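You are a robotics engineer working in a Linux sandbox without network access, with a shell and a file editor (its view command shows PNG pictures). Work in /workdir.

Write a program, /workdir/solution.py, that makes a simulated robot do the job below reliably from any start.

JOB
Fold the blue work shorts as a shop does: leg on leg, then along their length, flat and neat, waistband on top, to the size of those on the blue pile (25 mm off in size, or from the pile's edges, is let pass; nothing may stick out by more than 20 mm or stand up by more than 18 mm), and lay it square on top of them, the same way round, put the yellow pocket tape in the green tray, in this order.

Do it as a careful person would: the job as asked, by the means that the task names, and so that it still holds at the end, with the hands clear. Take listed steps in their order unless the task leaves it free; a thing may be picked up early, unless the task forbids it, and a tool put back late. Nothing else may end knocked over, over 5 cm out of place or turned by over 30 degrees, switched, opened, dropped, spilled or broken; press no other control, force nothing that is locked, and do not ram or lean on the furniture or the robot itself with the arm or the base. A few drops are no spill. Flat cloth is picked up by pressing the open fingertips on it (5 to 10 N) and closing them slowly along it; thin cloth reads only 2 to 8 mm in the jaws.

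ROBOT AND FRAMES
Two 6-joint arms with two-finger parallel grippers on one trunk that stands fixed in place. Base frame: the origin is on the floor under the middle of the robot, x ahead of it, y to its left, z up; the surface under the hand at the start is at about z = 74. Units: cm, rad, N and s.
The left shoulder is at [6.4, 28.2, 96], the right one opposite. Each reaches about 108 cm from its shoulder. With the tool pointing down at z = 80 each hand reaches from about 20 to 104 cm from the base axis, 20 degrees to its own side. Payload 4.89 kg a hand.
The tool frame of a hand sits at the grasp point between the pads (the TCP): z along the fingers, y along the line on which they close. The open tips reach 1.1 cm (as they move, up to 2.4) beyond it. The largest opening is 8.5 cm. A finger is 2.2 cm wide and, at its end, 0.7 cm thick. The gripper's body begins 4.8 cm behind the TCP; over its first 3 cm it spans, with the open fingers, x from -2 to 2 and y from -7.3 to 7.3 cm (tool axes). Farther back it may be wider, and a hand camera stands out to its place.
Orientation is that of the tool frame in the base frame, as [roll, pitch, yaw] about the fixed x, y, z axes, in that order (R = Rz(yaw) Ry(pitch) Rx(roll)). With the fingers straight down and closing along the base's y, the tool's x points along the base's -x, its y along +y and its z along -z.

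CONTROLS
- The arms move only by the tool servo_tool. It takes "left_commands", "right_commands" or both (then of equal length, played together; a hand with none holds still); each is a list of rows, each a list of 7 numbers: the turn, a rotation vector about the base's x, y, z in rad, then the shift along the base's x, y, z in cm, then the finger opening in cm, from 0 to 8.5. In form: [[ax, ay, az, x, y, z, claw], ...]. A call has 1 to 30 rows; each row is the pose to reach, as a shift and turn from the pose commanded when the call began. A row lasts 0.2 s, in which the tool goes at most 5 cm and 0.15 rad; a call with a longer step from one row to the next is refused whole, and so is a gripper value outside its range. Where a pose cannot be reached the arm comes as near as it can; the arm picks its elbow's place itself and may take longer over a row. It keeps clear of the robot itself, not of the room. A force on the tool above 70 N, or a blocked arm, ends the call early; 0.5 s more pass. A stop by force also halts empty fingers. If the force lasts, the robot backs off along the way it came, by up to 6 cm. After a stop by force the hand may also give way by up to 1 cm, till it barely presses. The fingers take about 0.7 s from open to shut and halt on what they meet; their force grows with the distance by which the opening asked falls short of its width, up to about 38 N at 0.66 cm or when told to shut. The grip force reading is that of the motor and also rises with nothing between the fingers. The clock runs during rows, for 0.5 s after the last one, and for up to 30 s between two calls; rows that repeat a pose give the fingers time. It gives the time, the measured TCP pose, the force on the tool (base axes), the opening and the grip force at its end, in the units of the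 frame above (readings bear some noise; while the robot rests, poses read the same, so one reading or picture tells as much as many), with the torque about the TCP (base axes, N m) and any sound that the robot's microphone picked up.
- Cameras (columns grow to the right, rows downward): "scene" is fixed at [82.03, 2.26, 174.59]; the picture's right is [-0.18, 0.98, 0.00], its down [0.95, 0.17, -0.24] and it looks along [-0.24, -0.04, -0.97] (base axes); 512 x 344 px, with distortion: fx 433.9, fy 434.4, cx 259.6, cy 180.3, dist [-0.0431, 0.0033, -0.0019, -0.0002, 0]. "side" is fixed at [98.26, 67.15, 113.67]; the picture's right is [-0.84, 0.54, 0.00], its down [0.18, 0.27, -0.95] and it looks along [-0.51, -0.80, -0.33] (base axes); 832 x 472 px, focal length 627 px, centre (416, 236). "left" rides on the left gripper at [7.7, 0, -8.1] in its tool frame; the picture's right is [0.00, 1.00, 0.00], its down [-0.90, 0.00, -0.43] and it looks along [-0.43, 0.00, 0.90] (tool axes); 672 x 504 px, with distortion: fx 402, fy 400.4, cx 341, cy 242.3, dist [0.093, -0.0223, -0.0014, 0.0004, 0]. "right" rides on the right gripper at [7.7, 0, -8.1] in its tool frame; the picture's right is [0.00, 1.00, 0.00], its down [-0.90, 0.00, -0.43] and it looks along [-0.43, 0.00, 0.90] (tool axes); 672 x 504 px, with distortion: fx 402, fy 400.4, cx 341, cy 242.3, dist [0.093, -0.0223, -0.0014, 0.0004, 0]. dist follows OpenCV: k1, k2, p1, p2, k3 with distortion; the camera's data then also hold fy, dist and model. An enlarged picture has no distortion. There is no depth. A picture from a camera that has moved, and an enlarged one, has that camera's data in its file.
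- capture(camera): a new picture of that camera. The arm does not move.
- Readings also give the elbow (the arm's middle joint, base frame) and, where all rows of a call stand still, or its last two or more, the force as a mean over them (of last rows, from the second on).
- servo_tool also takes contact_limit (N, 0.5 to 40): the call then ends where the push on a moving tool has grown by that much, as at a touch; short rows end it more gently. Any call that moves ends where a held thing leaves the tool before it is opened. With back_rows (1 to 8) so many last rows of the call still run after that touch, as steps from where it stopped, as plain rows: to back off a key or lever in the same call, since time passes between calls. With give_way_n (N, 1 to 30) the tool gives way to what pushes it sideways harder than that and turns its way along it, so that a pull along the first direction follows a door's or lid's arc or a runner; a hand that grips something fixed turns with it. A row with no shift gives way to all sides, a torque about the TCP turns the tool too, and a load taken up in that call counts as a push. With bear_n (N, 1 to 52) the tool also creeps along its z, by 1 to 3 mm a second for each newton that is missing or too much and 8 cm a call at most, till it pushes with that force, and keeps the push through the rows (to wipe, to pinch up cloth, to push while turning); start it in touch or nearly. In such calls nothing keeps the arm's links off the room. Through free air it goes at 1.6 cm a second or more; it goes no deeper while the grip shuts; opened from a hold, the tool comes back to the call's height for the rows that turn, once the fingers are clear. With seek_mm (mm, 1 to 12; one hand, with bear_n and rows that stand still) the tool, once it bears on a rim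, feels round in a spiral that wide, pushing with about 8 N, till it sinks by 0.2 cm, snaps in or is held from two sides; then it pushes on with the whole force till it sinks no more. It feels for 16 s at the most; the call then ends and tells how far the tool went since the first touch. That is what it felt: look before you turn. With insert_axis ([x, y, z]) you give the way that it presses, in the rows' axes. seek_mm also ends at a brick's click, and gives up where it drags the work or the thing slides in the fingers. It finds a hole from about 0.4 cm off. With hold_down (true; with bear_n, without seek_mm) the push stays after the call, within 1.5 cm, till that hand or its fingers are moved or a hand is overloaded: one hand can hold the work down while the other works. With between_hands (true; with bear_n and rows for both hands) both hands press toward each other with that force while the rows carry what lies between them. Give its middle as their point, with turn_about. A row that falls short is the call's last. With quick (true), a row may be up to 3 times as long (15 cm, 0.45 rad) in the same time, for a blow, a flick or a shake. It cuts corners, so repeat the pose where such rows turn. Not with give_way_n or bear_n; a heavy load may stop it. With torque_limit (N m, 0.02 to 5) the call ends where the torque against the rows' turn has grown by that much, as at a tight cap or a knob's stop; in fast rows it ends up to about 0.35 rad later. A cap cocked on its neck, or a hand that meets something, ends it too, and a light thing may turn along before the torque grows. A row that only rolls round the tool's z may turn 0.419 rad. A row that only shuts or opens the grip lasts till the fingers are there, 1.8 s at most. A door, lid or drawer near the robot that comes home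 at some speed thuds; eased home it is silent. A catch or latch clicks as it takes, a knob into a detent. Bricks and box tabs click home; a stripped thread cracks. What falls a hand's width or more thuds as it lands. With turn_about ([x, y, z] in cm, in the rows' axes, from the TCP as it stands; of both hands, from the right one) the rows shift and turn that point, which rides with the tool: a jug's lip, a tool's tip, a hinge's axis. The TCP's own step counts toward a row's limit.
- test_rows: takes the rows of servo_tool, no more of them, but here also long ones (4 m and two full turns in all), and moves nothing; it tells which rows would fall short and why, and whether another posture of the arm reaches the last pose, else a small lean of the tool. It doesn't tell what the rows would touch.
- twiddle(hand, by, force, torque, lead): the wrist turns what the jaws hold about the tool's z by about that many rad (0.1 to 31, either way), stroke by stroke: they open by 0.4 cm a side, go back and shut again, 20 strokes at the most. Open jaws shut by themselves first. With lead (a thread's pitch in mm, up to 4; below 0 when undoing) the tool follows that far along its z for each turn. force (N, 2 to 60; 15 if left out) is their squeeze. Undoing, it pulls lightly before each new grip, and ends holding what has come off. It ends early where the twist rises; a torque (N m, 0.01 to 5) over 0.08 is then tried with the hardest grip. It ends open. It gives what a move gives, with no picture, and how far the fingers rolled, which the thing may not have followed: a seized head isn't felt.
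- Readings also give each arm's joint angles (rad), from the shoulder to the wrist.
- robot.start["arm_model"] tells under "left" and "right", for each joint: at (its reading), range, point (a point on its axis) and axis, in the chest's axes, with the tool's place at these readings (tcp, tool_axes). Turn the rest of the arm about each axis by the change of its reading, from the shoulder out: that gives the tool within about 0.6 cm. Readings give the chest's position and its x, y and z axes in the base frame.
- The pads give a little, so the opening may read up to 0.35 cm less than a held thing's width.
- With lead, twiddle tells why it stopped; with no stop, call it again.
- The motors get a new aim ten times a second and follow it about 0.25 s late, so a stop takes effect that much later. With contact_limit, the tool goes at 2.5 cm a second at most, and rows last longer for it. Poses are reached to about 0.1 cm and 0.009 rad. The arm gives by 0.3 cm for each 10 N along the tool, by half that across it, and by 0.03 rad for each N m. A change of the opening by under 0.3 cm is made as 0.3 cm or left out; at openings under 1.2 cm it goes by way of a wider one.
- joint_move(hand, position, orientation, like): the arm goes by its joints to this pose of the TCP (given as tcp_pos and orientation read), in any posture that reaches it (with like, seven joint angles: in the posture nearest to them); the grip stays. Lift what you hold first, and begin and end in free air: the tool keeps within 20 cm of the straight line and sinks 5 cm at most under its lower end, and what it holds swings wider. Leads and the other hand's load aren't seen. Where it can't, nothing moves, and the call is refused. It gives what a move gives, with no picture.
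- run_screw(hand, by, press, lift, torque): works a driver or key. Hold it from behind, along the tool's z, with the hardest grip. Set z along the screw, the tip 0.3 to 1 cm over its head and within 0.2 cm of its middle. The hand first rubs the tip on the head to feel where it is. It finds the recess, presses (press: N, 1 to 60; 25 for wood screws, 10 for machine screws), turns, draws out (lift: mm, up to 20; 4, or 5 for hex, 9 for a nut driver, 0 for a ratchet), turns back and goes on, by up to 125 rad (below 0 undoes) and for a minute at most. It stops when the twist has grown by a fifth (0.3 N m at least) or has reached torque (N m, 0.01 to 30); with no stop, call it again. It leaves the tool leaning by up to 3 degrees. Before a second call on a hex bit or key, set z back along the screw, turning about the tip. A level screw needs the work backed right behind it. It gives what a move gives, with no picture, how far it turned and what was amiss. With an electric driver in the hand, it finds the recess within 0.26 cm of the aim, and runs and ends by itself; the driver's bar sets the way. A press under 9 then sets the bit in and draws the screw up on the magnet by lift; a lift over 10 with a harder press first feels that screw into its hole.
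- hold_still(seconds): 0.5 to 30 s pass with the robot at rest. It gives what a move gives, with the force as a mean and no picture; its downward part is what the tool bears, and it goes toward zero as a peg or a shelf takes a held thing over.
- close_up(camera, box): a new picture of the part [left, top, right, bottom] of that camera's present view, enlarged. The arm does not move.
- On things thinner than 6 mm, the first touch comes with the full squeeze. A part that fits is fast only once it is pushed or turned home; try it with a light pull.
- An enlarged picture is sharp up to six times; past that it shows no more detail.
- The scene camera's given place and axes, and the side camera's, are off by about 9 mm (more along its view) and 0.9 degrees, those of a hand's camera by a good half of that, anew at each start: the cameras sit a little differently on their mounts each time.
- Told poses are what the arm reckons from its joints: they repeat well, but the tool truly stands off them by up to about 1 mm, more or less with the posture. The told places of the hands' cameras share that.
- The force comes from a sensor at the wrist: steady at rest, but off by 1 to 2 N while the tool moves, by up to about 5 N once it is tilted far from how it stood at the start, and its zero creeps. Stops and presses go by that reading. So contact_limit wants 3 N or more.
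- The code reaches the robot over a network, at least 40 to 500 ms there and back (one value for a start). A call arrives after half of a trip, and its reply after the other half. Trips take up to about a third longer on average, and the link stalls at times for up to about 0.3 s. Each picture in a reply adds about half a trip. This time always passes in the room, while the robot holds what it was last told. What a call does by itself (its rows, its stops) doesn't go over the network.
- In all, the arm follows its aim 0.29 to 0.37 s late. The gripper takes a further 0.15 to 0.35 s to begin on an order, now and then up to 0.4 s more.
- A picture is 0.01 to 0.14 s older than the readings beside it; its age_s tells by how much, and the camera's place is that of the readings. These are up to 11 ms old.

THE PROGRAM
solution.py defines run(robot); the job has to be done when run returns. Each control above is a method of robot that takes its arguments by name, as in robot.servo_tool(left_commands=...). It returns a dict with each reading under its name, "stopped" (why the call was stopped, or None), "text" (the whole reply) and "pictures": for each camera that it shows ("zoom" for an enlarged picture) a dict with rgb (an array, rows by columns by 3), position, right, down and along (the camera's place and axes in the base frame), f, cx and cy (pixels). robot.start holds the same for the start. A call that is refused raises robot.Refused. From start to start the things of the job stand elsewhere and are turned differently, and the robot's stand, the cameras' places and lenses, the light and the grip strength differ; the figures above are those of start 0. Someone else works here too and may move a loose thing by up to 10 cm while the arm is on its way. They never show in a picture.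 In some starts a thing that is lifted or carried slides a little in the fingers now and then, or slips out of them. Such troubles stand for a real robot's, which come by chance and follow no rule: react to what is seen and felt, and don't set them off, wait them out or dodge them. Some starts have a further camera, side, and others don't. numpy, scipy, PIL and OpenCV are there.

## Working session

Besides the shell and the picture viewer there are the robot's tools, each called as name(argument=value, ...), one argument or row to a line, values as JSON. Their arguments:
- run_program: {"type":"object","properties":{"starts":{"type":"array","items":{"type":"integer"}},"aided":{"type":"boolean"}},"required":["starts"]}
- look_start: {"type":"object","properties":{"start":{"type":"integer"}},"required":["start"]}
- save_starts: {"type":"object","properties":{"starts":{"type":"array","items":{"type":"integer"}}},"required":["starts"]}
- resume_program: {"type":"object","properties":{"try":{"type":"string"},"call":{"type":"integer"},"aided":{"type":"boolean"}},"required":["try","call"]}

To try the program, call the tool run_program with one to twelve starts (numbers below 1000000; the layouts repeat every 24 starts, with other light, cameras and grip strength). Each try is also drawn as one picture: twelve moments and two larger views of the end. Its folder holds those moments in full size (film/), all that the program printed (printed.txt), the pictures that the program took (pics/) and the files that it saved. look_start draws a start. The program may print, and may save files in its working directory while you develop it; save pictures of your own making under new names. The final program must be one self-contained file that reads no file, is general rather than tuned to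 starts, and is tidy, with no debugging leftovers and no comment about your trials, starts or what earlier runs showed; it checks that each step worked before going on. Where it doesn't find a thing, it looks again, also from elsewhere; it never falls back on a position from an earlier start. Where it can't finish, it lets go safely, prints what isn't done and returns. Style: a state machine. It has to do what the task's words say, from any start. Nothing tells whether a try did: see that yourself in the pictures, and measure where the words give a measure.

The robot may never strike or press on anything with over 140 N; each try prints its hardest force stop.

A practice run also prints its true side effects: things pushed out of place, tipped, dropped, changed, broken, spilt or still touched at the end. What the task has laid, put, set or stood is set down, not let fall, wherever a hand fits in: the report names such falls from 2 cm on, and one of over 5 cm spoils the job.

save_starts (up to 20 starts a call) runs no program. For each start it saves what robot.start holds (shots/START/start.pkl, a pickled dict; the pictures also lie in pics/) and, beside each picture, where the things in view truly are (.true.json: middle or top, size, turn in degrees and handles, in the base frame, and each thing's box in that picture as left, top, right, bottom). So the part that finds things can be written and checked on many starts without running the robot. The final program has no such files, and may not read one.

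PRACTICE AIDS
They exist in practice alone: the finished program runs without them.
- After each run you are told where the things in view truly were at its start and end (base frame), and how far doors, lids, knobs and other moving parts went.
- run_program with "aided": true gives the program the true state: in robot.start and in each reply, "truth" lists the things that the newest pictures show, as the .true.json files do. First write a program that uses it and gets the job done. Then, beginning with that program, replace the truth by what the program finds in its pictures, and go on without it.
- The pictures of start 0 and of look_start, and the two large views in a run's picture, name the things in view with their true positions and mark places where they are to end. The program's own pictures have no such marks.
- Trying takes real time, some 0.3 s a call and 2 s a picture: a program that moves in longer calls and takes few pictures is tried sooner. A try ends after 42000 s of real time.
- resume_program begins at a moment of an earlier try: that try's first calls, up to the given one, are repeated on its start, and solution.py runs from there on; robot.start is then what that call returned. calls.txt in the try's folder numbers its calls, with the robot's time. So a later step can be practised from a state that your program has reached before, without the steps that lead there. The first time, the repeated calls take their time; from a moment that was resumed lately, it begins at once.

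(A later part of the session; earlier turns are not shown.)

```bash
cd /workdir/dev; sed -n 1,460p job.py
```

```text
# ---------------------------------------------------------------- the table

class Scene:
    """What is known of the table and of the things on it, and where there is room."""

    def __init__(self, arm):
        self.arm = arm
        self.table = self.pile = self.tray = self.tape = None

    def take_stock(self, pics):
        """Tells whether the pictures show all the things."""
        self.pile = find_pile(pics, self.table)
        self.tray = first(find_tray(pic, self.table) for pic in pics[::-1])
        self.tape = first(find_tape(pic, self.table) for pic in pics[::-1])
        return all((self.pile, self.tray, self.tape))

    def pile_mask(self):
        return Grid.fill(self.pile.place(PILE_OUTLINE))

    def tray_mask(self):
        return Grid.fill(self.tray.place(TRAY_OUTLINE))

    def shorts(self, pics):
        views = [TopView(pic, TABLE_Z + 0.7, self.table.mask) for pic in pics]
        inside = self.table.clearance(Grid.XY)
        cloth = Grid.morph(cloth_in(views) & (inside > 0.5) & ~Grid.morph(self.pile_mask(), cv2.MORPH_DILATE, 2.0), cv2.MORPH_CLOSE, 0.5)
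        parts = Grid.blobs(np.where(inside < 2.5, Grid.morph(cloth, cv2.MORPH_OPEN, 1.25), Grid.morph(cloth, cv2.MORPH_OPEN, 0.5)), 100.0)
        return Shorts(views, parts[0]) if parts else None

    def loose_mask(self):
        return self.tray_mask() | (np.linalg.norm(Grid.XY - self.tape.origin, axis=2) < 3.5)

    def from_things(self, xy):
        """How far a point lies from the pile, the tray and the tape."""
        return float(Grid.outside(self.pile_mask() | self.loose_mask())(xy))

    def room_to_pinch(self, xy):
        return self.table.clearance(xy) > 2.0 and self.from_things(xy) > 4.5

    def parking_place(self, shorts):
        """Free table within both hands' reach, as far to the pile's side as can be."""
        places = Grid.XY[::2, ::2].reshape(-1, 2)
        free = (self.table.clearance(places) > 5.0) & (Grid.outside(self.pile_mask() | self.tray_mask())(places) > 7.0)
        free &= shorts.outside(places) > 8.0
        for arm in self.arm.values():
            free &= np.linalg.norm(places - arm.base[:2], axis=1) < 89.0
        return places[free][np.argmin(places[free] @ (self.table.across + 0.5 * self.table.inward))] if free.any() else None

    def best_frame(self, yaws, lies, sweeps, reaches, liking):
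        """The frame in which cloth lies on free table, sweeps over no thing and is within the hands' reach."""
        origins = Grid.XY[::8, ::8].reshape(-1, 2)
        origins = origins[(self.table.clearance(origins) > 2.0) & (origins[:, 0] < 106.0)]
        pile, loose = (Grid.morph(mask, cv2.MORPH_DILATE, 2.5) for mask in (self.pile_mask(), self.loose_mask()))
        off_table, fragile = self.table.clearance(Grid.XY) < 1.0, np.where(loose, 2.0, 0.1 * pile)
        best = (np.inf,)
        for yaw in yaws:
            frame = Frame((0.0, 0.0), yaw)
            cost = liking(origins, yaw) + 400.0 * Grid.read(fragile, origins[:, None] + frame.place(sweeps)).mean(1)
            for points, weight in lies:
                places = origins[:, None] + frame.place(points)
                cost += weight * Grid.read(off_table, places).mean(1) + 3.0 * max(weight, 40.0) * Grid.read(pile | loose, places).mean(1)
            for hand, point, limit, weight in reaches:
                over = np.linalg.norm(origins + frame.place(point) - self.arm[hand].base[:2], axis=1) - limit
                cost += weight * (np.maximum(over, 0.0) + 0.08 * np.maximum(over + 10.0, 0.0))
            best = min(best, (cost.min(), yaw, *origins[np.argmin(cost)]))
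        return Frame(best[2:], best[1])

    def place_to_spread(self, span=56.0):
        """At the middle of the edge that the hands hold, with the cloth ahead of it."""
        shape = patch((0.0, 37.0), (-1.0, 1.0), 9)
        shape[:, 1] *= np.interp(shape[:, 0], (0.0, 15.0, 37.0), (span / 2 + 2.0, 30.0, 22.0))
        ends = [(h, (ahead, -half * SIDE[h]), limit, 3.0) for h in HANDS for ahead, half, limit in ((0.0, span / 2, 95.0), (35.0, 14.0, 100.0))]
        return self.best_frame(self.table.yaw + np.arange(-15.0, 46.0, 7.5), [(shape, 150.0), (patch((-1.5, 0.0), (-25.0, 25.0), 2), 60.0)],
                               shape, ends, lambda o, yaw: 0.05 * (abs(yaw) + np.abs(o[:, 1])) + 0.3 * np.maximum(44.0 - o[:, 0], 0.0))

    def place_to_open_out(self):
        """At the middle of the waist, with the legs towards the robot."""
        def liking(origins, yaw):
            to_waist = np.linalg.norm(origins - self.arm["left" if yaw > -20.0 else "right"].base[:2], axis=1)
            return 0.1 * abs(yaw - 5.0) + 0.15 * np.maximum(80.0 - origins[:, 0], 0.0) + 2.0 * np.maximum(to_waist - 95.0, 0.0)

        return self.best_frame(np.arange(-45.0, 21.0, 5.0), [(patch((-33.0, 1.0), (-22.0, 22.0)), 200.0), (patch((-45.0, -33.0), (-22.0, 22.0)), 6.0)],
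                               np.vstack([patch((-62.0, -26.0), (-28.0, 28.0), 12), patch((-26.0, 1.0), (-22.0, 22.0))]),
                               [("left", (0.0, -16.0), 101.0, 3.0), ("right", (0.0, 16.0), 103.0, 3.0), ("right", (-26.0, 0.0), 92.0, 3.0)], liking)

    def place_to_double(self, waist_hand, droop):
        """At the waist's end of the fold, with the waist's hand on its own side of the other."""
        shape, side, trailing = along_outline(HALF_SHORTS, 3.0), SIDE[waist_hand], direction(90.0 + droop)
        hem = shape[:, 0] < -36.0

        def liking(origins, yaw):
            setting_out = origins + Frame((0.0, 0.0), yaw).place((-26.0, 2.0) + 50.0 * trailing)
            return 0.4 * abs(side * yaw - 5.0) + 0.15 * np.maximum(80.0 - origins[:, 0], 0.0) + 1.5 * np.maximum(37.0 - setting_out[:, 0], 0.0)

        return self.best_frame(side * np.arange(0.0, 56.0, 5.0), [(patch((-32.0, -22.0), (0.0, 29.0), 6), 300.0), (shape[~hem], 100.0), (shape[hem], 8.0)],
                               np.vstack([shape + trail * trailing for trail in (0.0, 10.0, 20.0)]),
                               [(waist_hand, (0.0, 0.0), 100.0, 3.0), (OTHER[waist_hand], (-24.0, 2.0), 97.0, 3.0), ("right", (-27.0, 25.0), 94.0, 3.0)], liking)


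# ---------------------------------------------------------------- handling

Pinch = namedtuple("Pinch", "cost yaw pose")


class Hands:
    """The handling steps that the job is made of."""

    CLEAR_Z = TABLE_Z + 14.0
    NEAREST = 34.0
    LEAST_GAP = -3.0

    def __init__(self, body):
        self.body, self.arm = body, body.arm
        self.twist = {h: -90.0 for h in HANDS}
        self.misses = 0

    @staticmethod
    def aside(hand):
        return Pose(np.array([44.0, 46.0 * SIDE[hand], 116.0]), DOWN, WIDE)

    def above(self, hand, pose, height):
        """The pose raised, and drawn in or out as far as the reach asks."""
        pos = pose.pos + height * UP
        to_base = (self.arm[hand].base - pos)[:2]
        step = at(unit(to_base) * np.sign(np.linalg.norm(to_base) - 55.0), 0.0)
        for _ in range(12):
            if not self.arm[hand].reaches(pos, pose.rot):
                pos = pos + step
        return pose._replace(pos=pos)

    def travel(self, goals, move=None):
        """Free hands go to the goals clear of the table; an idle hand makes way."""
        move = move or self.body.move()
        for idle in set(HANDS) - set(goals) - set(self.holding()):
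            if self.body.gap({**goals, idle: move.end(idle)}) < 8.0:
                goals = {**goals, idle: self.aside(idle)}
        ends = {h: move.end(h) for h in HANDS}
        apart = np.array([0.0, 7.0 if self.body.gap(ends) < 2.0 else 0.0, 0.0])
        low = {h: self.above(h, ends[h]._replace(pos=ends[h].pos + SIDE[h] * apart), self.CLEAR_Z - ends[h].pos[2])
               for h in goals if ends[h].pos[2] < self.CLEAR_Z - 2.0}
        if low:
            move.to(low, step=6.0)
        wound = {h: Pose(None, turn(move.end(h).rot[:, 2], -self.arm[h].roll(move.end(h))) @ move.end(h).rot) for h, goal in goals.items()
                 if abs(self.arm[h].roll(goal) - self.arm[h].roll(move.end(h))) > 140.0}
        return (move.to(wound, step=12.0) if wound else move).to(goals, step=10.0)

    def look(self, goals):
        self.travel(goals).wait(goals, 1).run()
        return [self.body.capture(hand) for hand in goals]

    def look_at(self, places, distance):
        """Pictures of a place for each hand, taken together where the arms leave each other room."""
        goals = {h: self.body.viewpoint(h, xy, distance) for h, xy in places.items()}
        if len(goals) == 2 and self.body.gap(goals) < 0.0:
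            return [self.look({h: goal})[0] for h, goal in goals.items()]
        return self.look(goals)

    def look_over(self, centre, distance):
        return self.look({h: self.body.viewpoint(h, centre + (0.0, 15.0 * SIDE[h]), distance, 0.0) for h in HANDS})

    # -- the tape

    def tape_pose(self, hand, xy, yaw, z):
        """Fingers round the tape, closing across the heading yaw."""
        arm, pos = self.arm[hand], at(xy, z)
        yaw = arm.azimuth(pos) + wrap(yaw - arm.azimuth(pos), 180.0)
        return first(Pose(pos, rot) for rot in (tool(yaw, tilt, arm.azimuth(pos)) for tilt in range(0, 31, 5)) if arm.reaches(pos, rot))

    def take_tape(self, hand, xy, yaw):
        pose = self.tape_pose(hand, xy, yaw, TAPE_GRIP_Z)
        if not pose:
            raise Trouble("the tape is out of reach")
        move = self.travel({hand: self.above(hand, pose, 9.0)._replace(grip=WIDE), OTHER[hand]: self.aside(OTHER[hand])})
        move.to({hand: self.above(hand, pose, 4.5)}, step=3.0).run()
        self.body.move().to({hand: pose}, step=1.0).run(contact_limit=8.0)
        self.body.move().to({hand: Pose(grip=3.8)}).run()
        self.check_tape(hand)

    def has_tape(self, hand):
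        return self.body.aim[hand].grip == 3.8 and self.body.opening(hand) > 4.3

    def check_tape(self, hand):
        if not self.has_tape(hand):
            raise Trouble("the tape is not in the fingers")

    def carry_tape(self, hand, corners_of_way, yaw, things):
        """Carries the tape just over the table, rising only over the things in its way, given as (mask, height)."""
        way = [self.body.pos(hand)[:2], *corners_of_way]
        route = np.vstack([line_between(p, q, 4.0)[1:] for p, q in zip(way, way[1:])])
        heights = np.max([np.clip(10.0 - Grid.outside(mask)(np.vstack([way[:1], route])), 1.4, height) for mask, height in things], axis=0)
        move = self.body.move().shift([hand], heights[0] * UP, step=3.0)
        for xy, height in zip(route, heights[1:]):
            pose = self.tape_pose(hand, xy, yaw, TAPE_GRIP_Z + height)
            if not pose:
                raise Trouble("the tape's way is out of reach")
            move.to({hand: pose}, step=6.0)
        return move

    def set_tape_down(self, hand):
        """Lowers the tape till it touches, then opens."""
        for _ in range(3):
            self.body.move().to({hand: Pose(at(self.body.pos(hand), TAPE_GRIP_Z - 0.1))}, step=0.6).play(contact_limit=4.0)
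            if self.body.pos(hand)[2] < TAPE_GRIP_Z + 0.6:
                break
        self.body.move().shift([hand], 0.1 * UP, grip=self.body.opening(hand) + 1.4).wait([hand], 3).shift([hand], 6.0 * UP, step=3.0).run()

    # -- pinching cloth

    def pinch_options(self, hand, xy, yaw, slack=0, height=0.0, opening=4.5, leans=(0,)):
        """Open fingertips on the cloth at xy, closing across the heading yaw or nearly so."""
        arm, options = self.arm[hand], []
        azimuth, reach = arm.azimuth(xy), finger_reach(opening)
        for change, least in product(range(-slack, slack + 1, 15), leans):
            turned = azimuth + wrap(yaw + change - azimuth, 180.0)
            for tilt in range(least, 51, 5):
                sin, cos = np.sin(np.radians(tilt)), np.cos(np.radians(tilt))
                pose = Pose(at(xy - (reach - 1.0) * sin * direction(turned), TABLE_Z + height + 0.6 + reach * cos + 0.9 * abs(sin)),
                            tool(turned, tilt), opening)
                if arm.reaches(pose.pos, pose.rot):
                    options.append(Pinch(abs(tilt) + 0.4 * abs(change), turned, pose))
                    break
        return sorted(options, key=lambda option: option.cost)

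    def pinch_pair(self, places, **manner):
        """The most upright pinches at two places and headings that leave room between the arms, with their cost."""
        options = [self.pinch_options(h, *places[h], **manner)[:5] for h in HANDS]
        rated = [(self.body.gap({"left": left.pose, "right": right.pose}), left, right) for left, right in product(*options)]
        return min(((left.cost + right.cost + 8.0 * max(-gap, 0.0), {"left": left, "right": right})
                    for gap, left, right in rated if gap > self.LEAST_GAP), key=lambda r: r[0], default=(np.inf, None))

    def note_twist(self, pinches):
        """Notes how the pinching hands stand to the line between both hands."""
        left, right = (pinches[h].pose.tip if h in pinches else self.tips()[h] for h in HANDS)
        self.twist.update({h: pinch.yaw - heading(left - right) for h, pinch in pinches.items()})

    def pinch(self, pinches, ease=0.0, rows=6):
        """Pinches the cloth up; if a hand misses, the pinching hands let go again."""
        poses = {h: pinch.pose for h, pinch in pinches.items()}
        self.note_twist(pinches)
        self.misses += 1
        move = self.travel({h: self.above(h, pose, 11.0) for h, pose in poses.items()})
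        move.to({h: self.above(h, pose, 2.5) for h, pose in poses.items()}, step=4.3).to(poses, rows=2).run()
        self.body.move().wait(poses, 3).wait(poses, rows, grip=0.0).wait(poses, 4).run(bear_n=7.0)
        middle = np.mean([pose.pos for pose in poses.values()], axis=0)
        self.body.move().to({h: self.above(h, pose._replace(pos=pose.pos + ease * unit(middle - pose.pos), grip=0.0), 4.0)
                             for h, pose in poses.items()}, step=2.0).run()
        if not set(poses) <= set(self.holding()):
            self.let_go(self.body.move().to({h: Pose(pose.pos + 0.5 * UP) for h, pose in poses.items()}), poses).run()
            raise Trouble("a pinch missed the cloth")
        self.misses = 0

    def holding(self):
        return [h for h in HANDS if self.body.aim[h].grip == 0.0 and self.body.opening(h) > 0.09]

    def check_holds(self, hands=HANDS):
        if not set(hands) <= set(self.holding()):
            raise Trouble("the cloth slipped out")

    def let_go(self, move, hands, opening=3.0):
        """Opens, and draws the fingers back along themselves."""
        move.wait(hands, 2, grip=opening).wait(hands, 3)
        drawn = {h: Pose(move.end(h).pos - 5.0 * move.end(h).rot[:, 2], move.end(h).rot) for h in hands}
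        return move.to({h: self.arm[h].leaning(pose.tip, pose.rot) or pose for h, pose in drawn.items()}, step=2.5)

    def unpinch(self):
        """Opens both hands while they bear on the table, which smooths the pinched pleats out again."""
        self.body.move().wait(HANDS, 2).wait(HANDS, 5, grip=5.5).wait(HANDS, 2).run(bear_n=4.0)
        self.body.move().to({h: Pose(self.body.pos(h) - 5.0 * self.body.rot(h)[:, 2]) for h in HANDS}, step=2.5).run()

    def feel(self, hand, xy, height):
        """Presses the shut fingertips on what lies at about that height; returns the height at which they rest."""
        pose = self.arm[hand].leaning(at(xy, height), tool(self.arm[hand].azimuth(xy)))
        if not pose:
            raise Trouble("that place is out of reach")
        self.travel({hand: self.above(hand, pose._replace(grip=0.0), 8.0)}).to({hand: self.above(hand, pose, 1.5)}, step=3.0).run()
        self.body.move().wait([hand], 7).run(bear_n=6.0)
        found = self.tips()[hand][2]
        self.body.move().to({hand: self.above(hand, pose, 8.0)}).run()
        return found

    # -- carrying cloth

    def tips(self):
        return {h: Pose(self.body.pos(h), self.body.rot(h)).tip for h in HANDS}

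    def span(self):
        return dist(*self.tips().values())

    def held_at(self, hand, tip, yaw, lean=np.eye(3)):
        """The pose of a hand that holds cloth, turned with it as far as the wrist allows."""
        azimuth = self.arm[hand].azimuth(tip)
        return self.arm[hand].leaning(tip, lean @ tool(azimuth + np.clip(wrap(yaw - azimuth), -145.0, 145.0)))

    def held_near(self, hand, xy, height, yaw):
        """The goal of one hand that holds cloth at that height over xy, or as near to it as the arm reaches."""
        nearer = (mix(xy, self.arm[hand].base[:2], share) for share in np.arange(0.0, 0.5, 0.03))
        pose = first(self.held_at(hand, at(place, TABLE_Z + height), yaw) for place in nearer)
        if not pose:
            raise Trouble("the arm cannot hold the cloth there")
        return {hand: pose}

    def parted(self, poses_for):
        """The poses for the least angle by which the hands lean apart to leave room between the arms, or None if out of reach."""
        options = []
        for poses in map(poses_for, range(0, 31, 6)):
            if not all(poses.values()):
                break
            options.append((self.body.gap(poses), poses))
            if options[-1][0] > -1.5:
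                break
        return max(options, key=lambda option: option[0], default=(0.0, None))[1]

    def pair(self, tips, roll=0.0):
        """Both hands with their fingertips there and rolled ahead round the line between them."""
        line = unit(tips["left"] - tips["right"])
        slope = np.degrees(np.arcsin(line[2]))
        return self.parted(lambda apart: {h: self.held_at(h, tips[h], heading(line) + self.twist[h],
                                                          turn(-line, roll) @ turn(np.cross(line, UP), slope - SIDE[h] * apart)) for h in HANDS})

    def as_turned(self, tips, rots):
        """Both hands with their fingertips there and turned so, as nearly as reach and room allow."""
        axis = np.cross(tips["left"] - tips["right"], UP)
        return self.parted(lambda apart: {h: self.arm[h].leaning(tips[h], turn(axis, -SIDE[h] * apart) @ rots[h]) for h in HANDS})

    def abreast(self, frame, ahead, span, height, roll=0.0):
        return self.pair({h: at(frame.place((ahead, -SIDE[h] * span / 2)), TABLE_Z + height) for h in HANDS}, roll)

    def carry(self, goals, lift, step):
        """Lifts both hands and takes them to the goals with an easy start and stop, keeping the cloth between them taut."""
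        if not goals:
            raise Trouble("the arms cannot hold the cloth there")
        move, starts = self.body.move(), dict(self.body.aim)
        spins = {h: Rotation.from_matrix(goals[h].rot @ starts[h].rot.T).as_rotvec() for h in HANDS}
        middles = [(p["left"].tip + p["right"].tip) / 2 for p in (starts, goals)]
        lines = [p["left"].tip - p["right"].tip for p in (starts, goals)]
        rows = max(max((dist(starts[h].tip, goals[h].tip) + lift) / step, np.linalg.norm(spins[h]) / (0.035 * step)) for h in HANDS)
        for s in np.linspace(0.0, 1.0, int(1.5 * rows) + 3)[1:-1]:
            s = s * s * (3 - 2 * s)
            middle = (1 - s) ** 2 * middles[0] + 2 * s * (1 - s) * (middles[0] + lift * UP) + s ** 2 * middles[1]
            half = unit(mix(*lines, s ** 2)) * mix(*np.linalg.norm(lines, axis=1), s) / 2
            poses = self.as_turned({h: middle + SIDE[h] * half for h in HANDS},
                                   {h: Rotation.from_rotvec(s ** 2 * spins[h]).as_matrix() @ starts[h].rot for h in HANDS})
            if poses:
                move.to(poses, step=12.0)
        return move.to(goals, step=12.0)

    def tighten(self, most):
        """Draws the hands apart till the cloth is taut; returns the span."""
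        self.check_holds()
        tips = self.tips()
        half = unit(tips["left"] - tips["right"]) * max(most - self.span(), 1.0) / 2
        self.body.move().to({h: Pose(self.body.pos(h) + SIDE[h] * half) for h in HANDS}, step=1.0).play(contact_limit=4.0)
        self.check_holds()
        return self.span()

    def drape(self, ends, drag, depth, run, roll=0.0):
        """Poses that lay hanging cloth down by drawing it along the heading drag till the fingertips are at ends.

        The hands go well ahead just as the hem touches down, so that it trails and does not tuck under.
        """
        way = at(direction(drag), 0.0)
        drop = {h: depth + ends[h] @ way - min(end @ way for end in ends.values()) for h in HANDS}
        sunk = np.array([-4.0, 0.0, 8.0, max(drop.values())])
        behind = np.array([run - depth - 4.0, run - depth, min(run - depth, 4.0), 0.0])
        gone = np.r_[0.0, np.cumsum(np.hypot(np.diff(sunk), np.diff(sunk - behind)))]
        stages = np.r_[0.0, np.linspace(gone[1], gone[-1], int(gone[-1] / 4.6) + 1)]
        path = []
        for down, lag in zip(np.interp(stages, gone, sunk), np.interp(stages, gone, behind)):
            rise = {h: max(drop[h] - down, 0.0) for h in HANDS}
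            path.append(self.pair({h: ends[h] + (rise[h] + 1.5) * UP - (rise[h] + lag) * way for h in HANDS},
                                  roll * max(3.0 * down / sunk[-1] - 2.0, 0.0)))
        return path + [self.pair(ends, roll)]

    def longest_drape(self, ends, drag, depth, longest, roll=0.0):
        """The drape with the longest run that the arms can make."""
        for run, share in product(np.arange(longest, depth / 2, -3.0), (1.0, 0.5)):
            path = self.drape(ends, drag, depth, run, share * roll)
            if all(path) and all(p.tip[0] > self.NEAREST for p in path[0].values()) and min(map(self.body.gap, path[::-2])) > self.LEAST_GAP:
                return path
        return None

    def follow(self, move, path, step=7.0):
        if not (path and all(path)):
            raise Trouble("the arms cannot lay the cloth there")
        for poses in path:
            move.to(poses, step=step)
        return move


# ---------------------------------------------------------------- the job

class State(Enum):
    SURVEY = auto()
    CALIBRATE = auto()
    PARK_TAPE = auto()
    INSPECT = auto()
    LIFT_HEAP = auto()
    TAKE_TAIL = auto()
    FREE_A_HAND = auto()
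    REGRIP = auto()
    SPREAD = auto()
    OPEN_OUT = auto()
    LEG_ON_LEG = auto()
    LAY_DOUBLED = auto()
    CHECK_LEGS = auto()
    FOLD = auto()
    FLING = auto()
    STACK = auto()
    CHECK_STACK = auto()
    RESTACK = auto()
    UNSTACK = auto()
    STOW_TAPE = auto()
    CHECK_TAPE = auto()
    DONE = auto()
    GIVE_UP = auto()


Lay = namedtuple("Lay", "frame ends by_waist")
Lay.__doc__ = "How the hands last laid the shorts down: the frame points from the two ends they held to the free end."


class Job:
    """The state machine: each state is the method of its name and returns the next state."""

    MOST_VISITS = 20
    MOST_STACKINGS = 4
    LOOKOUTS = ((46.0, 27.0, 128.0, 0.0, -12.0), (58.0, 27.0, 134.0, 0.0, 18.0), (50.0, 48.0, 130.0, 25.0, 10.0), (72.0, 20.0, 130.0, 0.0, 25.0))
    SPREAD_HEIGHT = 41.0
    DROOP = 36.0
    SEAM_SHIFT = 0.8
    FOLD_AT = 26.8
    INSET = 2.5
    SWINGS = (((-1.0, 30.0), (-6.0, 30.0), (-13.0, 30.0), (-6.0, 31.0), (0.0, 29.0), (0.0, 19.0), (0.0, 9.0)),
              ((-1.5, 31.0), (-8.0, 31.0), (-17.0, 31.5), (-7.5, 33.0), (0.0, 31.0), (0.0, 20.0), (0.0, 8.0)),
              ((-1.5, 32.0), (-8.0, 32.0), (-17.0, 33.0), (-7.5, 34.0), (0.0, 27.0), (0.0, 15.0), (0.0, 8.0)))

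    def __init__(self, robot):
        self.body = Body(robot)
        self.hands = Hands(self.body)
        self.scene = Scene(self.body.arm)
        self.visits = Counter()
        self.undone = ["fold the shorts and lay them on the pile", "put the tape in the tray"]
        self.overview = []
        self.troubles = self.swings = 0
        self.where = self.shorts = self.lay = self.seam = self.drape = self.doubled = self.single_layer = self.pile_edge = None

    def run(self):
        state = State.SURVEY
        while state not in (State.DONE, State.GIVE_UP):
            self.visits[state] += 1
            try:
                state = self.step(state) if self.visits[state] <= self.MOST_VISITS else State.GIVE_UP
                self.troubles = 0
            except (Trouble, self.body.robot.Refused) as trouble:
                print(f"{state.name}: {trouble}")
                self.troubles += 1
                state = self.after_trouble(state)
        if state is State.GIVE_UP:
```

```bash
cd /workdir/dev; sed -n 460,912p job.py; cat e13.py; cat dbg.py
```

```text
        if state is State.GIVE_UP:
            self.put_down()
        for task in self.undone:
            print("Not done:", task)

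    def step(self, state):
        return getattr(self, state.name.lower())()

    def after_trouble(self, state):
        held = self.hands.holding()
        if len(held) == 2:
            if self.troubles > 2:
                return State.FREE_A_HAND
            return state if state in (State.LAY_DOUBLED, State.FLING, State.STACK) else State.SPREAD
        if held:
            return State.TAKE_TAIL
        if state in (State.SURVEY, State.CALIBRATE, State.PARK_TAPE, State.CHECK_STACK, State.UNSTACK, State.STOW_TAPE, State.CHECK_TAPE):
            return state
        return State.CHECK_LEGS if state in (State.CHECK_LEGS, State.FOLD) else State.INSPECT

    def free_a_hand(self):
        """Where the two hands cannot go on together, the one nearer to the robot lets go."""
        tips = self.hands.tips()
        hand = min(HANDS, key=lambda h: tips[h][0])
        self.body.move().wait([hand], 5, grip=4.0).run()
        self.body.move().shift([hand], np.array([-8.0, 8.0 * SIDE[hand], 4.0]), step=2.0).play()
        return State.TAKE_TAIL

    def put_down(self):
        """Sets down whatever the hands hold and raises them."""
        try:
            self.drop_tape()
            held = self.hands.holding()
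            if held:
                self.body.move().to({h: Pose(at(self.body.pos(h), TABLE_Z + 8.0)) for h in held}, step=2.0).play(contact_limit=6.0)
                self.hands.let_go(self.body.move(), held).play()
            self.hands.travel({h: Pose(np.array([46.0, 30.0 * SIDE[h], 115.0]), DOWN, WIDE) for h in HANDS}).play()
        except (Trouble, self.body.robot.Refused) as trouble:
            print("While letting go:", trouble)

    # -- finding the things

    def survey(self):
        pics, self.body.mounting = [], {}
        for x, y, z, yaw, tilt in self.LOOKOUTS:
            pics += self.hands.look({h: Pose(np.array([x, SIDE[h] * y, z]), tool(SIDE[h] * yaw, tilt), WIDE) for h in HANDS})
            if len(pics) > 2:
                self.scene.table = Table([TopView(pic) for pic in pics])
                self.shorts = self.scene.take_stock(pics) and self.scene.shorts(pics)
                if self.shorts:
                    self.overview, self.where = pics, self.shorts.middle
                    return State.CALIBRATE
        raise Trouble("not all the things are in view")

    def calibrate(self):
        """Each hand's camera sights one thing from several sides, which tells how it sits on its mount."""
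        scene = self.scene
        things = sorted([(scene.tape, find_tape, TAPE_LABEL_Z), (scene.tray, find_tray, TRAY_MIDDLE_Z)], key=lambda t: -t[0].origin[1])
        marks, pics = dict(zip(HANDS, things)), []
        for distance, swing in ((50.0, -55.0), (32.0, 55.0)):
            goals = {h: self.body.viewpoint(h, mark.origin, distance, self.body.arm[h].azimuth(mark.origin) + SIDE[h] * swing)
                     for h, (mark, _, _) in marks.items()}
            pics += self.hands.look(goals) if self.body.gap(goals) > 0.0 else [self.hands.look({h: goals[h]})[0] for h in HANDS]
        pics, errors = self.overview + pics, {}
        for hand, (_, find, z) in marks.items():
            seen = [(pic, find(pic, scene.table)) for pic in pics if pic["camera"] == hand]
            if seen[-1][1] and seen[-2][1]:
                error, miss = mounting_error([(pic, at(mark.origin, z)) for pic, mark in seen if mark])
                errors.update({hand: error} if miss < 0.5 else {})
        if len(errors) < 2 and self.visits[State.CALIBRATE] < 3:
            return State.SURVEY
        self.body.mounting = errors
        pics = [remounted(pic, errors.get(pic["camera"], np.zeros(6))) for pic in pics]
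        scene.table = Table([TopView(pic) for pic in pics[:len(self.overview)]])
        return State.PARK_TAPE if scene.take_stock(pics) else State.SURVEY

    def see_tape(self, hand):
        """Looks for the tape from close by, then from farther off, then all over the table."""
        table = self.scene.table
        for place, distance in ((self.scene.tape.origin, 34.0), (self.scene.tape.origin, 60.0),
                                (table.middle + 25.0 * table.across, 70.0), (table.middle - 25.0 * table.across, 70.0)):
            pic, = self.hands.look_at({hand: place}, distance)
            tape = find_tape(pic, table)
            if tape:
                self.scene.tape, self.scene.tray = tape, find_tray(pic, table) or self.scene.tray
                return tape.origin
        raise Trouble("the tape is not in view")

    def see_tray(self, hand):
        for distance in (36.0, 62.0):
            tray = find_tray(self.hands.look_at({hand: self.scene.tray.origin}, distance)[0], self.scene.table)
            if tray:
                self.scene.tray = tray
                return tray
        raise Trouble("the tray is not in view")

    # -- the tape

    def hand_for(self, *places):
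        """The hand for which none of the places is very near or very far."""
        return min(HANDS, key=lambda h: max(abs(dist(place, self.body.arm[h].base[:2]) - 58.0) for place in places))

    def drop_tape(self):
        for hand in filter(self.hands.has_tape, HANDS):
            self.hands.set_tape_down(hand)

    def park_tape(self):
        """Moves the tape to the tray's side, out of the way of the shorts."""
        scene = self.scene
        self.drop_tape()
        place = scene.parking_place(self.shorts)
        if place is None or dist(place, scene.tape.origin) < 4.0 or self.visits[State.PARK_TAPE] > 4:
            return State.INSPECT
        hand = self.hand_for(scene.tape.origin, place)
        start = self.see_tape(hand)
        bend = mix(start + ((place - start) @ scene.table.inward) * scene.table.inward, place, 0.25)
        self.hands.take_tape(hand, start, scene.table.yaw)
        way = [bend, place] if scene.table.clearance(bend) > 4.0 else [place]
        self.hands.carry_tape(hand, way, scene.table.yaw, [(scene.pile_mask() | scene.tray_mask(), 4.4), (self.shorts.mask, 10.0)]).run()
        self.hands.check_tape(hand)
        self.hands.set_tape_down(hand)
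        scene.tape = Frame(place, 0.0)
        return State.INSPECT

    def stow_tape(self):
        scene = self.scene
        self.drop_tape()
        hand = self.hand_for(scene.tape.origin, scene.tray.origin)
        tray = self.see_tray(hand)
        self.hands.take_tape(hand, self.see_tape(hand), tray.yaw + 90.0)
        tray = scene.tray
        move = self.body.move().shift([hand], 4.2 * UP, step=2.5)
        goal = self.hands.tape_pose(hand, tray.origin, tray.yaw + 90.0, TAPE_GRIP_Z + 4.2)
        if not goal:
            raise Trouble("the tray is out of reach")
        move.to({hand: goal}, smooth=True).run()
        self.hands.check_tape(hand)
        self.hands.set_tape_down(hand)
        scene.tape = tray
        return State.CHECK_TAPE

    def check_tape(self):
        hand = self.hand_for(self.scene.tray.origin)
        along, across = np.abs(self.scene.tray.local(self.see_tape(hand)))
        if along > 4.5 or across > 1.8:
            return State.STOW_TAPE
        self.undone.remove("put the tape in the tray")
        return State.DONE

    # -- opening the shorts out

    def inspect(self):
        """Looks at how the shorts lie and chooses the next step."""
        scene, table = self.scene, self.scene.table
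        for distance in (60.0, 66.0, 72.0):
            pics = self.hands.look_over(self.where, distance)
            self.shorts = scene.shorts(pics)
            self.where = self.shorts.middle if self.shorts else table.middle + 15.0 * table.across
            if self.shorts and self.shorts.all_in_view(table):
                break
        if not self.shorts:
            return State.UNSTACK if self.visits[State.FLING] else State.SURVEY
        scene.tray = first(find_tray(pic, table) for pic in pics) or scene.tray
        tape = first(find_tape(pic, table) for pic in pics)
        if tape and dist(tape.origin, scene.tape.origin) > 4.0:
            scene.tape = tape
            return State.PARK_TAPE
        if not self.lay or self.shorts.area < 900.0:
            return State.LIFT_HEAP
        if self.lay.by_waist:
            self.seam = self.shorts.centre_seam(Frame(self.lay.frame.origin, self.lay.frame.yaw + 180.0), 0.4 * (self.visits[State.OPEN_OUT] - 1))
            return State.LEG_ON_LEG if self.seam else State.REGRIP
        return State.OPEN_OUT if self.waist_lies_free() else State.REGRIP

    def waist_lies_free(self):
        """Whether the shorts were held by their legs, with the waist spread out at the free end."""
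        corners = self.shorts.two_corners(self.lay.frame, 0.5)
        width = dist(*corners)
        straight = width > WAIST - 4.5 and self.shorts.notch(*corners) < 0.6
        return dist(*self.lay.ends) > WAIST + 3.0 and WAIST - 11.5 < width < WAIST + 2.5 and (straight or self.shorts.notch(*self.lay.ends) > 2.0)

    def next_try(self, options):
        """The best option, or after pinches that missed one of the next best."""
        return options[self.hands.misses % len(options)]

    def pinch(self, pinches, **manner):
        self.hands.pinch(pinches, **manner)
        self.lay = self.single_layer = None

    def lift_heap(self):
        """One hand lifts the heap by a corner at its near side, or badly doubled shorts where one half sticks out."""
        mask, inward = self.shorts.mask, self.scene.table.inward
        places = [(tip + 3.0 * way, way) for tip, way, angle in sorted(corners(mask, 5.0), key=lambda c: c[2] + 3.0 * c[0] @ inward)]
        places.append((Grid.XY.reshape(-1, 2)[np.argmax(Grid.depth(mask))], inward))
        if self.single_layer is not None:
            way = inward_at(mask, self.single_layer)
            places.insert(0, (self.single_layer + 1.5 * way, way))
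        options = [{hand: pinch} for xy, way in places if self.scene.room_to_pinch(xy) for hand in HANDS if hand == "left" or xy[1] < -20.0
                   for pinch in self.hands.pinch_options(hand, xy, heading(way), 45)[:1]]
        if not options:
            return State.UNSTACK
        self.pinch(self.next_try(options))
        return State.TAKE_TAIL

    def take_tail(self):
        """The holding hand trails the shorts across the table, and the other pinches a corner of their far end."""
        hands, holder = self.hands, first(self.hands.holding())
        if not holder:
            return State.INSPECT
        taker, side, frame = OTHER[holder], SIDE[holder], self.scene.place_to_spread()
        frame = frame.moved((0.0, side * max(dist(frame.place((16.0, 0.0)), self.body.arm[taker].base[:2]) - 88.0, 0.0)))
        self.where = frame.place((16.0, 0.0))

        def hold(across, height):
            return hands.held_near(holder, frame.place((16.0, across * side)), height, frame.yaw)

        tip = hands.tips()[holder]
        clear = max(tip[2] - TABLE_Z, 33.6 if self.scene.from_things(tip[:2]) > 12.0 else 58.0)
        move = hands.travel({taker: hands.aside(taker)}) if hands.tips()[taker][1] * side > -35.0 else self.body.move()
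        move.to(hands.held_near(holder, tip[:2], clear, frame.yaw), step=6.0).to(hold(22.0, 61.8), step=6.0).wait([holder], 2).to(hold(-25.0, 24.6), step=5.0)
        for across, height in ((4.0, 24.6), (-16.0, 12.0)):
            view = self.body.viewpoint(taker, frame.place((14.0, across * side)), 48.0)
            hands.travel({taker: view}, move.to(hold(-33.0, height))).wait([taker], 1).run()
            hands.check_holds([holder])
            pinch, move = self.tail_pinch(taker, frame), self.body.move()
            if pinch and hands.misses < 4:
                hands.pinch({taker: pinch})
                hands.twist = {holder: -90.0, taker: pinch.yaw - frame.yaw - 90.0}
                return State.SPREAD
        move = hands.travel({taker: hands.aside(taker)}).to(hold(-8.0, 40.0), step=6.0)
        hands.let_go(move.to(hold(-8.0, 2.0)), [holder]).run()
        return State.INSPECT

    def tail_pinch(self, hand, frame):
        """A pinch at the near corner of the end that trails on the table, the farther inside the more have missed."""
        tail = self.scene.shorts([self.body.capture(hand)])
        if not tail:
            return None
        line = Grid.outline(tail.mask)
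        end = line[np.argmax(frame.local(line) @ (-0.93, -0.37 * SIDE[hand]))]
        way = inward_at(tail.mask, end)
        places = filter(self.scene.room_to_pinch, (end + inset * way for inset in np.arange(2.5 + self.hands.misses, 9.0)))
        return first(pinch for xy in places for pinch in self.hands.pinch_options(hand, xy, heading(way), 45))

    def corner_pinches(self, tips, most_inset):
        """Pinches for both hands as near to two corners as room and reach allow, or None."""
        def place(hand, tip):
            way = inward_at(self.shorts.mask, tip)
            spots = filter(self.scene.room_to_pinch, (tip + inset * way for inset in np.arange(3.0 + self.hands.misses % 3, most_inset + 0.1)))
            return first((xy, heading(way)) for xy in spots if self.hands.pinch_options(hand, xy, heading(way), 45))

        options = []
        for order in (tips, tips[::-1]):
            places, askew = {h: place(h, tip) for h, tip in zip(HANDS, order)}, abs(wrap(heading(order[0] - order[1]) - 90.0))
            if all(places.values()) and askew < 100.0:
                cost, pinches = self.hands.pinch_pair(places, slack=45)
                options.append((cost + askew, pinches))
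        return min(options, key=lambda option: option[0], default=(0.0, None))[1]

    def regrip(self):
        """Takes the two corners that are most likely the outer ends of the hems."""
        shorts, (frame, ends, _) = self.shorts, self.lay
        outermost = [shorts.farthest(-SIDE[h] * frame.b) for h in HANDS]
        apex = shorts.farthest(frame.a)
        pairs = [[apex, corner] for corner in sorted(outermost, key=lambda corner: -dist(corner, apex))]
        if dist(*ends) < WAIST + 3.0:
            pairs.insert(0, shorts.two_corners(frame, 0.8))
        elif shorts.notch(*ends) > 2.3:
            pairs.insert(0, outermost)
        pinches = first(self.corner_pinches(pair, 10.0) for pair in pairs if dist(*pair) > 25.0)
        if not pinches or self.visits[State.REGRIP] % 5 == 0:
            return State.LIFT_HEAP
        self.pinch(pinches, ease=1.0)
        return State.SPREAD

    def spread(self):
        """Both hands stretch the shorts, swing them out and draw them back onto the table."""
        hands, height, table, frame = self.hands, self.SPREAD_HEIGHT, self.scene.table, self.scene.place_to_spread()
        self.where = frame.place((16.0, 0.0))

        def farthest(span):
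            return first(ahead for ahead in np.arange(height + 5.0, -20.0, -1.0) if hands.abreast(frame, ahead + 2.0, span, height)
                         and (frame.place((ahead, 0.0)) - table.middle) @ table.inward < table.half[0] - 4.0) or 0.0
< truncated lines 284-326 >
... (crotch, yaw)}, leans=(-20, -10, 0, 10, 20)), h) for h in HANDS]
        for _, pinches, waist_hand in sorted((option for option in options if option[1]), key=lambda option: option[0] - 20.0 * SIDE[option[2]]):
            frame = self.scene.place_to_double(waist_hand, self.DROOP)
            ends = {waist_hand: at(frame.place((-3.2, 2.0)), TABLE_Z + 1.5), OTHER[waist_hand]: at(frame.place((-3.2 - span, 2.0)), TABLE_Z + 1.5)}
            hands.note_twist(pinches)
            path = hands.longest_drape(ends, frame.yaw + 90.0 - self.DROOP, 33.5, 50.0, 45.0 * SIDE[waist_hand])
            if path:
                self.pinch(pinches, rows=10)
                self.doubled, self.where, self.drape = frame, frame.place((-23.0, 14.0)), path
                return State.LAY_DOUBLED
        return State.REGRIP if self.lay else State.LIFT_HEAP

    def lay_doubled(self):
        hands = self.hands
        hands.carry(self.drape[0], 32.0, 6.0).wait(HANDS, 3).run()
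        hands.check_holds()
        hands.follow(self.body.move(), self.drape[1:]).run()
        hands.check_holds()
        hands.let_go(self.body.move(), HANDS, 2.6).run()
        return State.CHECK_LEGS

    def check_legs(self):
        scene = self.scene
        pics = self.hands.look_at({"left": self.where, "right": scene.pile.place(PILE_SIZE / 2)}, 54.0)
        scene.pile = find_pile(pics[1:], scene.table) or find_pile(pics, scene.table) or scene.pile
        self.shorts = scene.shorts(pics[:1])
        if not self.shorts:
            return State.INSPECT
        self.doubled = self.shorts.doubled(self.doubled)
        shape = self.doubled.place(HALF_SHORTS)
        covered, (beyond, where) = self.shorts.covers(shape, scene.table, 2.5), self.shorts.beyond(shape)
        if covered > 0.97 and beyond < 2.6 + 0.2 * self.visits[State.LEG_ON_LEG]:
            return State.FOLD
        self.single_layer = where if beyond > 2.5 else None
        return self.lay_legs_again() if covered > 0.75 else State.INSPECT

    def lay_legs_again(self):
        """Doubled shorts are taken up by their fold once more; after that they are opened out anew."""
        if not self.seam:
            return State.INSPECT
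        self.seam = None
        return State.LEG_ON_LEG

    def fold(self):
        """Lifted by both ends of the line across them, the doubled shorts hang folded along their length."""
        frame = self.doubled
        width = 10.0 + self.shorts.edge(frame.place((-self.FOLD_AT, 10.0)), frame.b, 25.0)
        _, pinches = self.hands.pinch_pair({h: (frame.place((-self.FOLD_AT, b)), frame.yaw + 90.0) for h, b in zip(HANDS, (self.INSET, width - self.INSET))},
                                           height=0.3, opening=6.0, leans=(-20, -10, 0, 10, 20))
        if not pinches:
            return self.lay_legs_again()
        self.pinch(pinches, rows=10)
        self.pile_edge, self.swings = far_edge(self.body.capture("scene"), self.scene.pile, self.scene.table), 0
        return State.FLING

    def over_pile(self, ahead, height, span, roll=0.0, lead=0.0):
        """Both hands hold the fold that far over the pile, the right one ahead by lead."""
        pile = self.scene.pile
        places = (ahead, self.INSET + 0.4), (ahead + lead, self.INSET + 0.4 + np.sqrt(span ** 2 - lead ** 2))
        tips = {h: at(pile.place(ab), PILE_TOP + height) for h, ab in zip(HANDS, places)}
        return first(self.hands.pair(tips, share * roll) for share in (1.0, 0.7, 0.4, 0.0))

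    def swing(self, reach, span):
        """Poses that swing the hanging shorts back and then out, and bring the hands down that far over the pile."""
        starts = list(filter(None, (self.over_pile(2.5, 19.0, span, roll, 2.0) for roll in (30.0, 15.0, 0.0))))
        shifts = np.array([at((reach - 2.5 + ahead) * self.scene.pile.a, height - 19.0) for ahead, height in self.SWINGS[self.swings % len(self.SWINGS)]])
        paths = [first(self.body.arm[h].leaning_path(start[h].tip + shifts, start[h].rot, 0.8) for start in starts) for h in HANDS]
        return [dict(zip(HANDS, poses)) for poses in zip(*paths)] if all(paths) else None

    def fling(self):
        """A short swing lays the waistband beyond the pile; a first pull back shows whether it lies stretched out."""
        hands, span, pile, table = self.hands, self.hands.span(), self.scene.pile, self.scene.table
        reach = first(ahead for ahead in np.arange(20.0, 5.0, -1.0) if (ahead <= 16.0 or table.clearance(pile.place((ahead + 19.0, 0.0))) > 0.0)
                      and self.swing(ahead, span))
        if not reach:
            raise Trouble("the pile is out of reach")
        swing, pause = self.swing(reach, span), min(reach - 3.0, 9.0)
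        self.where = pile.place((13.0, -15.0))
        self.swings += 1
        hands.carry(swing[0], 30.0, 5.0).wait(HANDS, 5).run()
        hands.check_holds()
        hands.follow(self.body.move(), swing[1:], 14.9).run()
        drawn = [self.over_pile(mix(reach - 2.0, pause, s), mix(7.5, 3.5, s), span, mix(30.0, 42.0, s), mix(2.0, 0.7, s)) for s in np.linspace(0.0, 1.0, 4)]
        hands.follow(self.body.move(), drawn, 5.0).run()
        hands.check_holds()
        gains = far_edge(self.body.capture("scene"), pile, table) - self.pile_edge
        tucked_under = np.sum(gains < min(3.3, reach - 9.0)) > 2
        return State.FLING if tucked_under and self.swings < 2 * len(self.SWINGS) else State.STACK

    def stack(self):
        """Draws the shorts back till they lie square on the pile."""
        hands, span = self.hands, self.hands.span()
        hands.follow(self.body.move(), [self.over_pile(4.0, 2.6, span, 47.0), self.over_pile(2.5, 2.3, span, 50.0), self.over_pile(2.5, 1.3, span, 50.0)], 3.0).run()
        hands.check_holds()
        hands.let_go(self.body.move(), HANDS, 2.6).run()
        return State.CHECK_STACK

    def check_stack(self):
        scene = self.scene
        view = self.body.viewpoint("right", scene.pile.place(PILE_SIZE / 2), 47.0 + 3.0 * (self.visits[State.CHECK_STACK] % 3))
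        self.hands.travel({"left": self.hands.aside("left"), "right": view}).wait(HANDS, 1).run()
        fault = stack_fault(self.body.capture("right"), scene.pile, scene.table)
        if fault:
            print("CHECK_STACK:", fault)
            return State.GIVE_UP if self.visits[State.STACK] >= self.MOST_STACKINGS else State.RESTACK if self.visits[State.STACK] % 2 else State.UNSTACK
        self.undone.pop(0)
        return State.STOW_TAPE

    def restack(self):
        """Takes the shorts up by their fold to lay them once more."""
        pile = self.scene.pile
        _, pinches = self.hands.pinch_pair({h: (pile.place((2.5, b)), pile.yaw) for h, b in zip(HANDS, (self.INSET + 0.4, HIP - 3.5))},
                                           slack=15, height=PILE_TOP - TABLE_Z + 0.9)
        if not pinches:
            return State.UNSTACK
        self.pinch(pinches, rows=10)
        return State.FLING

    def unstack(self):
        """Takes badly laid shorts off the pile again."""
        pile = self.scene.pile
        self.pinch(self.next_try([{"right": pinch} for ab in ((24.0, 3.0), (12.0, 12.0), (5.0, 5.0), (5.0, 20.0), (15.0, 24.0))
                                  for pinch in self.hands.pinch_options("right", pile.place(ab), pile.yaw, 45, PILE_TOP - TABLE_Z + 0.6)[:1]]))
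        return State.TAKE_TAIL


def run(robot):
    Job(robot).run()
class Dev(Logged):
    CAP = 400.0
    FORCED = 3
    def views(s):
        P = s.scene.pile; old = s.spy.tag; s.spy.tag = 'low'
        s.hands.look({'left': gaze(at(P.place((-2.0, -36.0)), TABLE_Z + 16.0), at(P.place((12.0, 10.0)), PILE_TOP))}); s.snap('side'); s.spy.tag = old
    def probes(s):
        P = s.scene.pile
        try: log('felt', [round(s.hands.feel('right', P.place(ab), PILE_TOP + 0.6), 2) for ab in ((24.8, 3.5), (24.8, 14.5))])
        except Trouble as e: log('no feel', e)
    def step(s, state):
        if state in (State.FOLD, State.FLING, State.STACK, State.RESTACK, State.LAY_DOUBLED, State.CHECK_LEGS): s.CAP += 12
        if state is State.FOLD and s.visits[state] == 1: s.tag('probe'); s.probes()
        nxt = super().step(state)
        if state in (State.FLING, State.STACK): log('on pile', s.own(s.scene.pile)); print(state.name, s.swings, nxt.name, s.own(s.scene.pile)[:120])
        if state is State.FLING:
            log('edge', s.pile_edge, far_edge(s.body.capture('scene'), s.scene.pile, s.scene.table) - s.pile_edge)
            if s.visits[state] < s.FORCED: nxt = State.FLING
        if state is State.CHECK_STACK:
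            log('truth', s.spy.truth)
            try: s.views()
            except Trouble as e: log('no low view', e)
            s.tag('probe'); s.probes()
        return nxt
def run(robot): Dev(robot).run()


import time, pickle, traceback
np.set_printoptions(precision=1, suppress=True, linewidth=220, legacy='1.25')
T0 = time.time()
LOG = open('log.txt', 'w')
def log(*a): print(*a, file=LOG, flush=True)
def r1(v): return np.round(np.array(v, float), 1).tolist()
HEAPS = {0: (87.1, 3.3), 1: (76.9, -0.4), 2: (91.5, 17.5), 3: (76.5, -0.6), 4: (77.9, 15.9), 5: (88.6, 5.3), 6: (46.7, 5.7), 7: (84.2, 0.5), 8: (84.7, -3.9), 9: (77.6, -0.5), 10: (81.2, -0.4), 11: (58.1, 1.4), 12: (78.3, 5.8), 13: (81.3, 4.2), 14: (90.3, 14.0), 15: (74.2, 2.3), 16: (74.3, 0.9), 17: (79.1, 6.2), 18: (75.4, 16.9), 19: (75.6, 7.8), 20: (86.5, 16.5), 21: (60.2, 0.4), 22: (84.6, 5.6), 23: (89.9, -2.8)}
class Spy:
    """dev only: logs every call"""
    def __init__(s, robot):
        s.r = robot; s.start = {'arm_model': {h: {'point': [[6.0, 42.0 * SIDE[h], 0.0]]} for h in HANDS}, 'chest position': [0, 0, 96.0], **robot.start}; s.Refused = robot.Refused; s.n = 0; s.last = robot.start; s.truth = robot.start.get('truth'); s.tag = ''; s.known = None; s.body = None
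    def shorts(s):
        for t in s.truth or []:
            if 'own_corners' in t: s.known = t
        return s.known
    def __getattr__(s, name):
        def call(**kw):
            r = getattr(s.r, name)(**kw); s.n += 1
            s.truth = r.get('truth', s.truth)
            if name == 'capture':
                p = dict(r['pictures'][kw['camera']]); l = s.last
                p['state'] = {k: v for k, v in l.items() if k.startswith(('left_', 'right_'))}; p['truth'] = s.truth; p['camera'] = kw['camera']; p['tag'] = s.tag
                p['mounting'] = s.body.mounting.get(kw['camera'], np.zeros(6))
                p['rgb'] = cv2.imencode('.png', p['rgb'], [cv2.IMWRITE_PNG_COMPRESSION, 1])[1]
                pickle.dump(p, open('cap%03d.pkl' % s.n, 'wb'))
                log('  #%d capture %s %s' % (s.n, kw['camera'], s.tag))
            elif 'left_tcp_pos' in r:
                s.last = r
                n = len(kw.get('left_commands', kw.get('right_commands', [])))
                log('  #%d rows %d wall %.0f t %.1f' % (s.n, n, time.time() - T0, r['time']), (r['stopped'] or '')[:110],
                    *['%s %s F%s o%.2f' % (h[0].upper(), np.array(r[h + '_tcp_pos']), np.array(r[h + '_wrist_force']), r[h + '_opening']) for h in HANDS if h + '_commands' in kw])
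                for line in r['text'].split('\n'):
                    if any(w in line for w in ('out of reach', 'short by', 'sound', 'heard', 'slip', 'left the')): log('     !', line[:220])
                t = s.shorts()
                if t: log('       own', t['own_corners'], 'neck', t['neck'], 'top', t['top_z'], 'open', t['lies_open'])
            return r
        return call
def gaze(eye, target):
    sight = unit(target - eye); y = unit(np.cross(UP, sight)); z = turn(y, 15.5) @ sight
    rot = np.column_stack([np.cross(y, z), y, z]); return Pose(eye - rot @ Body.CAMERA, rot, WIDE)
class Logged(Job):
    CAP = 270.0
    def __init__(s, robot):
        s.spy = Spy(robot); super().__init__(s.spy); s.spy.body = s.body; t = s.spy.shorts()
        s.layout = robot.layout if type(robot).__name__ == 'Mock' else t and min(HEAPS, key=lambda n: dist(HEAPS[n], t['centre'][:2]))
        s.trail = []
    def tag(s, t): s.spy.tag = t; log('==', t)
    def snap(s, *cams):
        for c in cams:
            try: s.body.capture(c)
            except s.spy.Refused: pass
    def own(s, frame):
        t = s.spy.shorts()
        if not t: return ''
        f = lambda q: r1([*frame.local(q[:2]), q[2]])
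        return 'C %s W %s %s H %s %s top %s box %s' % (f(t['neck']), *[f(t['own_corners'][k]) for k in (2, 3, 0, 1)], t['top_z'], [f(q)[:2] for q in t.get('corners', [])])
    def step(s, state):
        s.tag(state.name); s.trail.append(state.name)
        if s.spy.last['time'] > s.CAP and state not in (State.CHECK_STACK, State.STOW_TAPE, State.CHECK_TAPE): print('time cap'); return State.GIVE_UP
        try: nxt = super().step(state)
        except (Trouble, s.spy.Refused) as e: log('TROUBLE', repr(e)[:300]); s.tag('trouble'); s.snap('scene', 'side'); raise
        sc = s.scene
        if state is State.CALIBRATE:
            log('mount', {h: np.round(m, 2).tolist() for h, m in s.body.mounting.items()}, 'pile', sc.pile.origin, sc.pile.yaw, 'tray', sc.tray.origin, sc.tray.yaw, 'tape', sc.tape.origin, 'table', sc.table.middle, sc.table.yaw, sc.table.half)
            log([t for t in s.spy.truth or [] if 'own_corners' not in t])
        if state is State.INSPECT and s.shorts: log('area', s.shorts.area, 'seam', s.seam, 'lay', s.lay and (s.lay.frame.origin, s.lay.frame.yaw, s.lay.ends, s.lay.by_waist, s.shorts.notch(*s.lay.ends), s.shorts.two_corners(s.lay.frame, 0.5)))
        if state in (State.LAY_DOUBLED, State.CHECK_LEGS) and s.doubled: log('doubled', s.doubled.origin, s.doubled.yaw, s.own(s.doubled), 'twist', s.hands.twist)
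        if state is State.CHECK_LEGS and s.shorts:
            shape = s.doubled.place(HALF_SHORTS); log('covers', s.shorts.covers(shape, sc.table, 2.5), 'beyond', s.shorts.beyond(shape), 'pile', sc.pile.origin, sc.pile.yaw); s.snap('side')
        return nxt
    def run(s):
        try: super().run()
        except Exception: log(traceback.format_exc()); print(traceback.format_exc()[-700:]); s.snap('scene', 'side', 'left', 'right')
        print(' '.join(s.trail), 't %.0f' % s.spy.last['time'])
def restore(s, mount, pile, tray, tape, table):
    s.body.mounting.update({h: np.array(m) for h, m in mount.items()}); sc = s.scene
    sc.pile, sc.tray, sc.tape = Frame(*pile), Frame(*tray), Frame(tape, 0.0)
    t = sc.table = Table.__new__(Table); t.middle, t.yaw, t.half = np.array(table[0]), table[1], np.array(table[2])
    t.inward = direction(t.yaw); t.across = left_of(t.inward); t.mask = t.clearance(Grid.XY) > 0.0
    for h in HANDS:
        if s.body.opening(h) > 1.6: s.body.aim[h] = s.body.aim[h]._replace(grip=min(s.body.opening(h), WIDE))
R36 = ({'left': [0.17, -0.08, -0.0, 0.07, 0.23, -0.05], 'right': [-0.17, 0.27, 0.29, 0.32, 0.29, 0.09]}, ([73.3, -18.2], -17.3), ([55.4, -35.9], 90.0), [52.9, -21.4], ([78.4, -6.4], 0.0, [30.8, 54.8]))
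```

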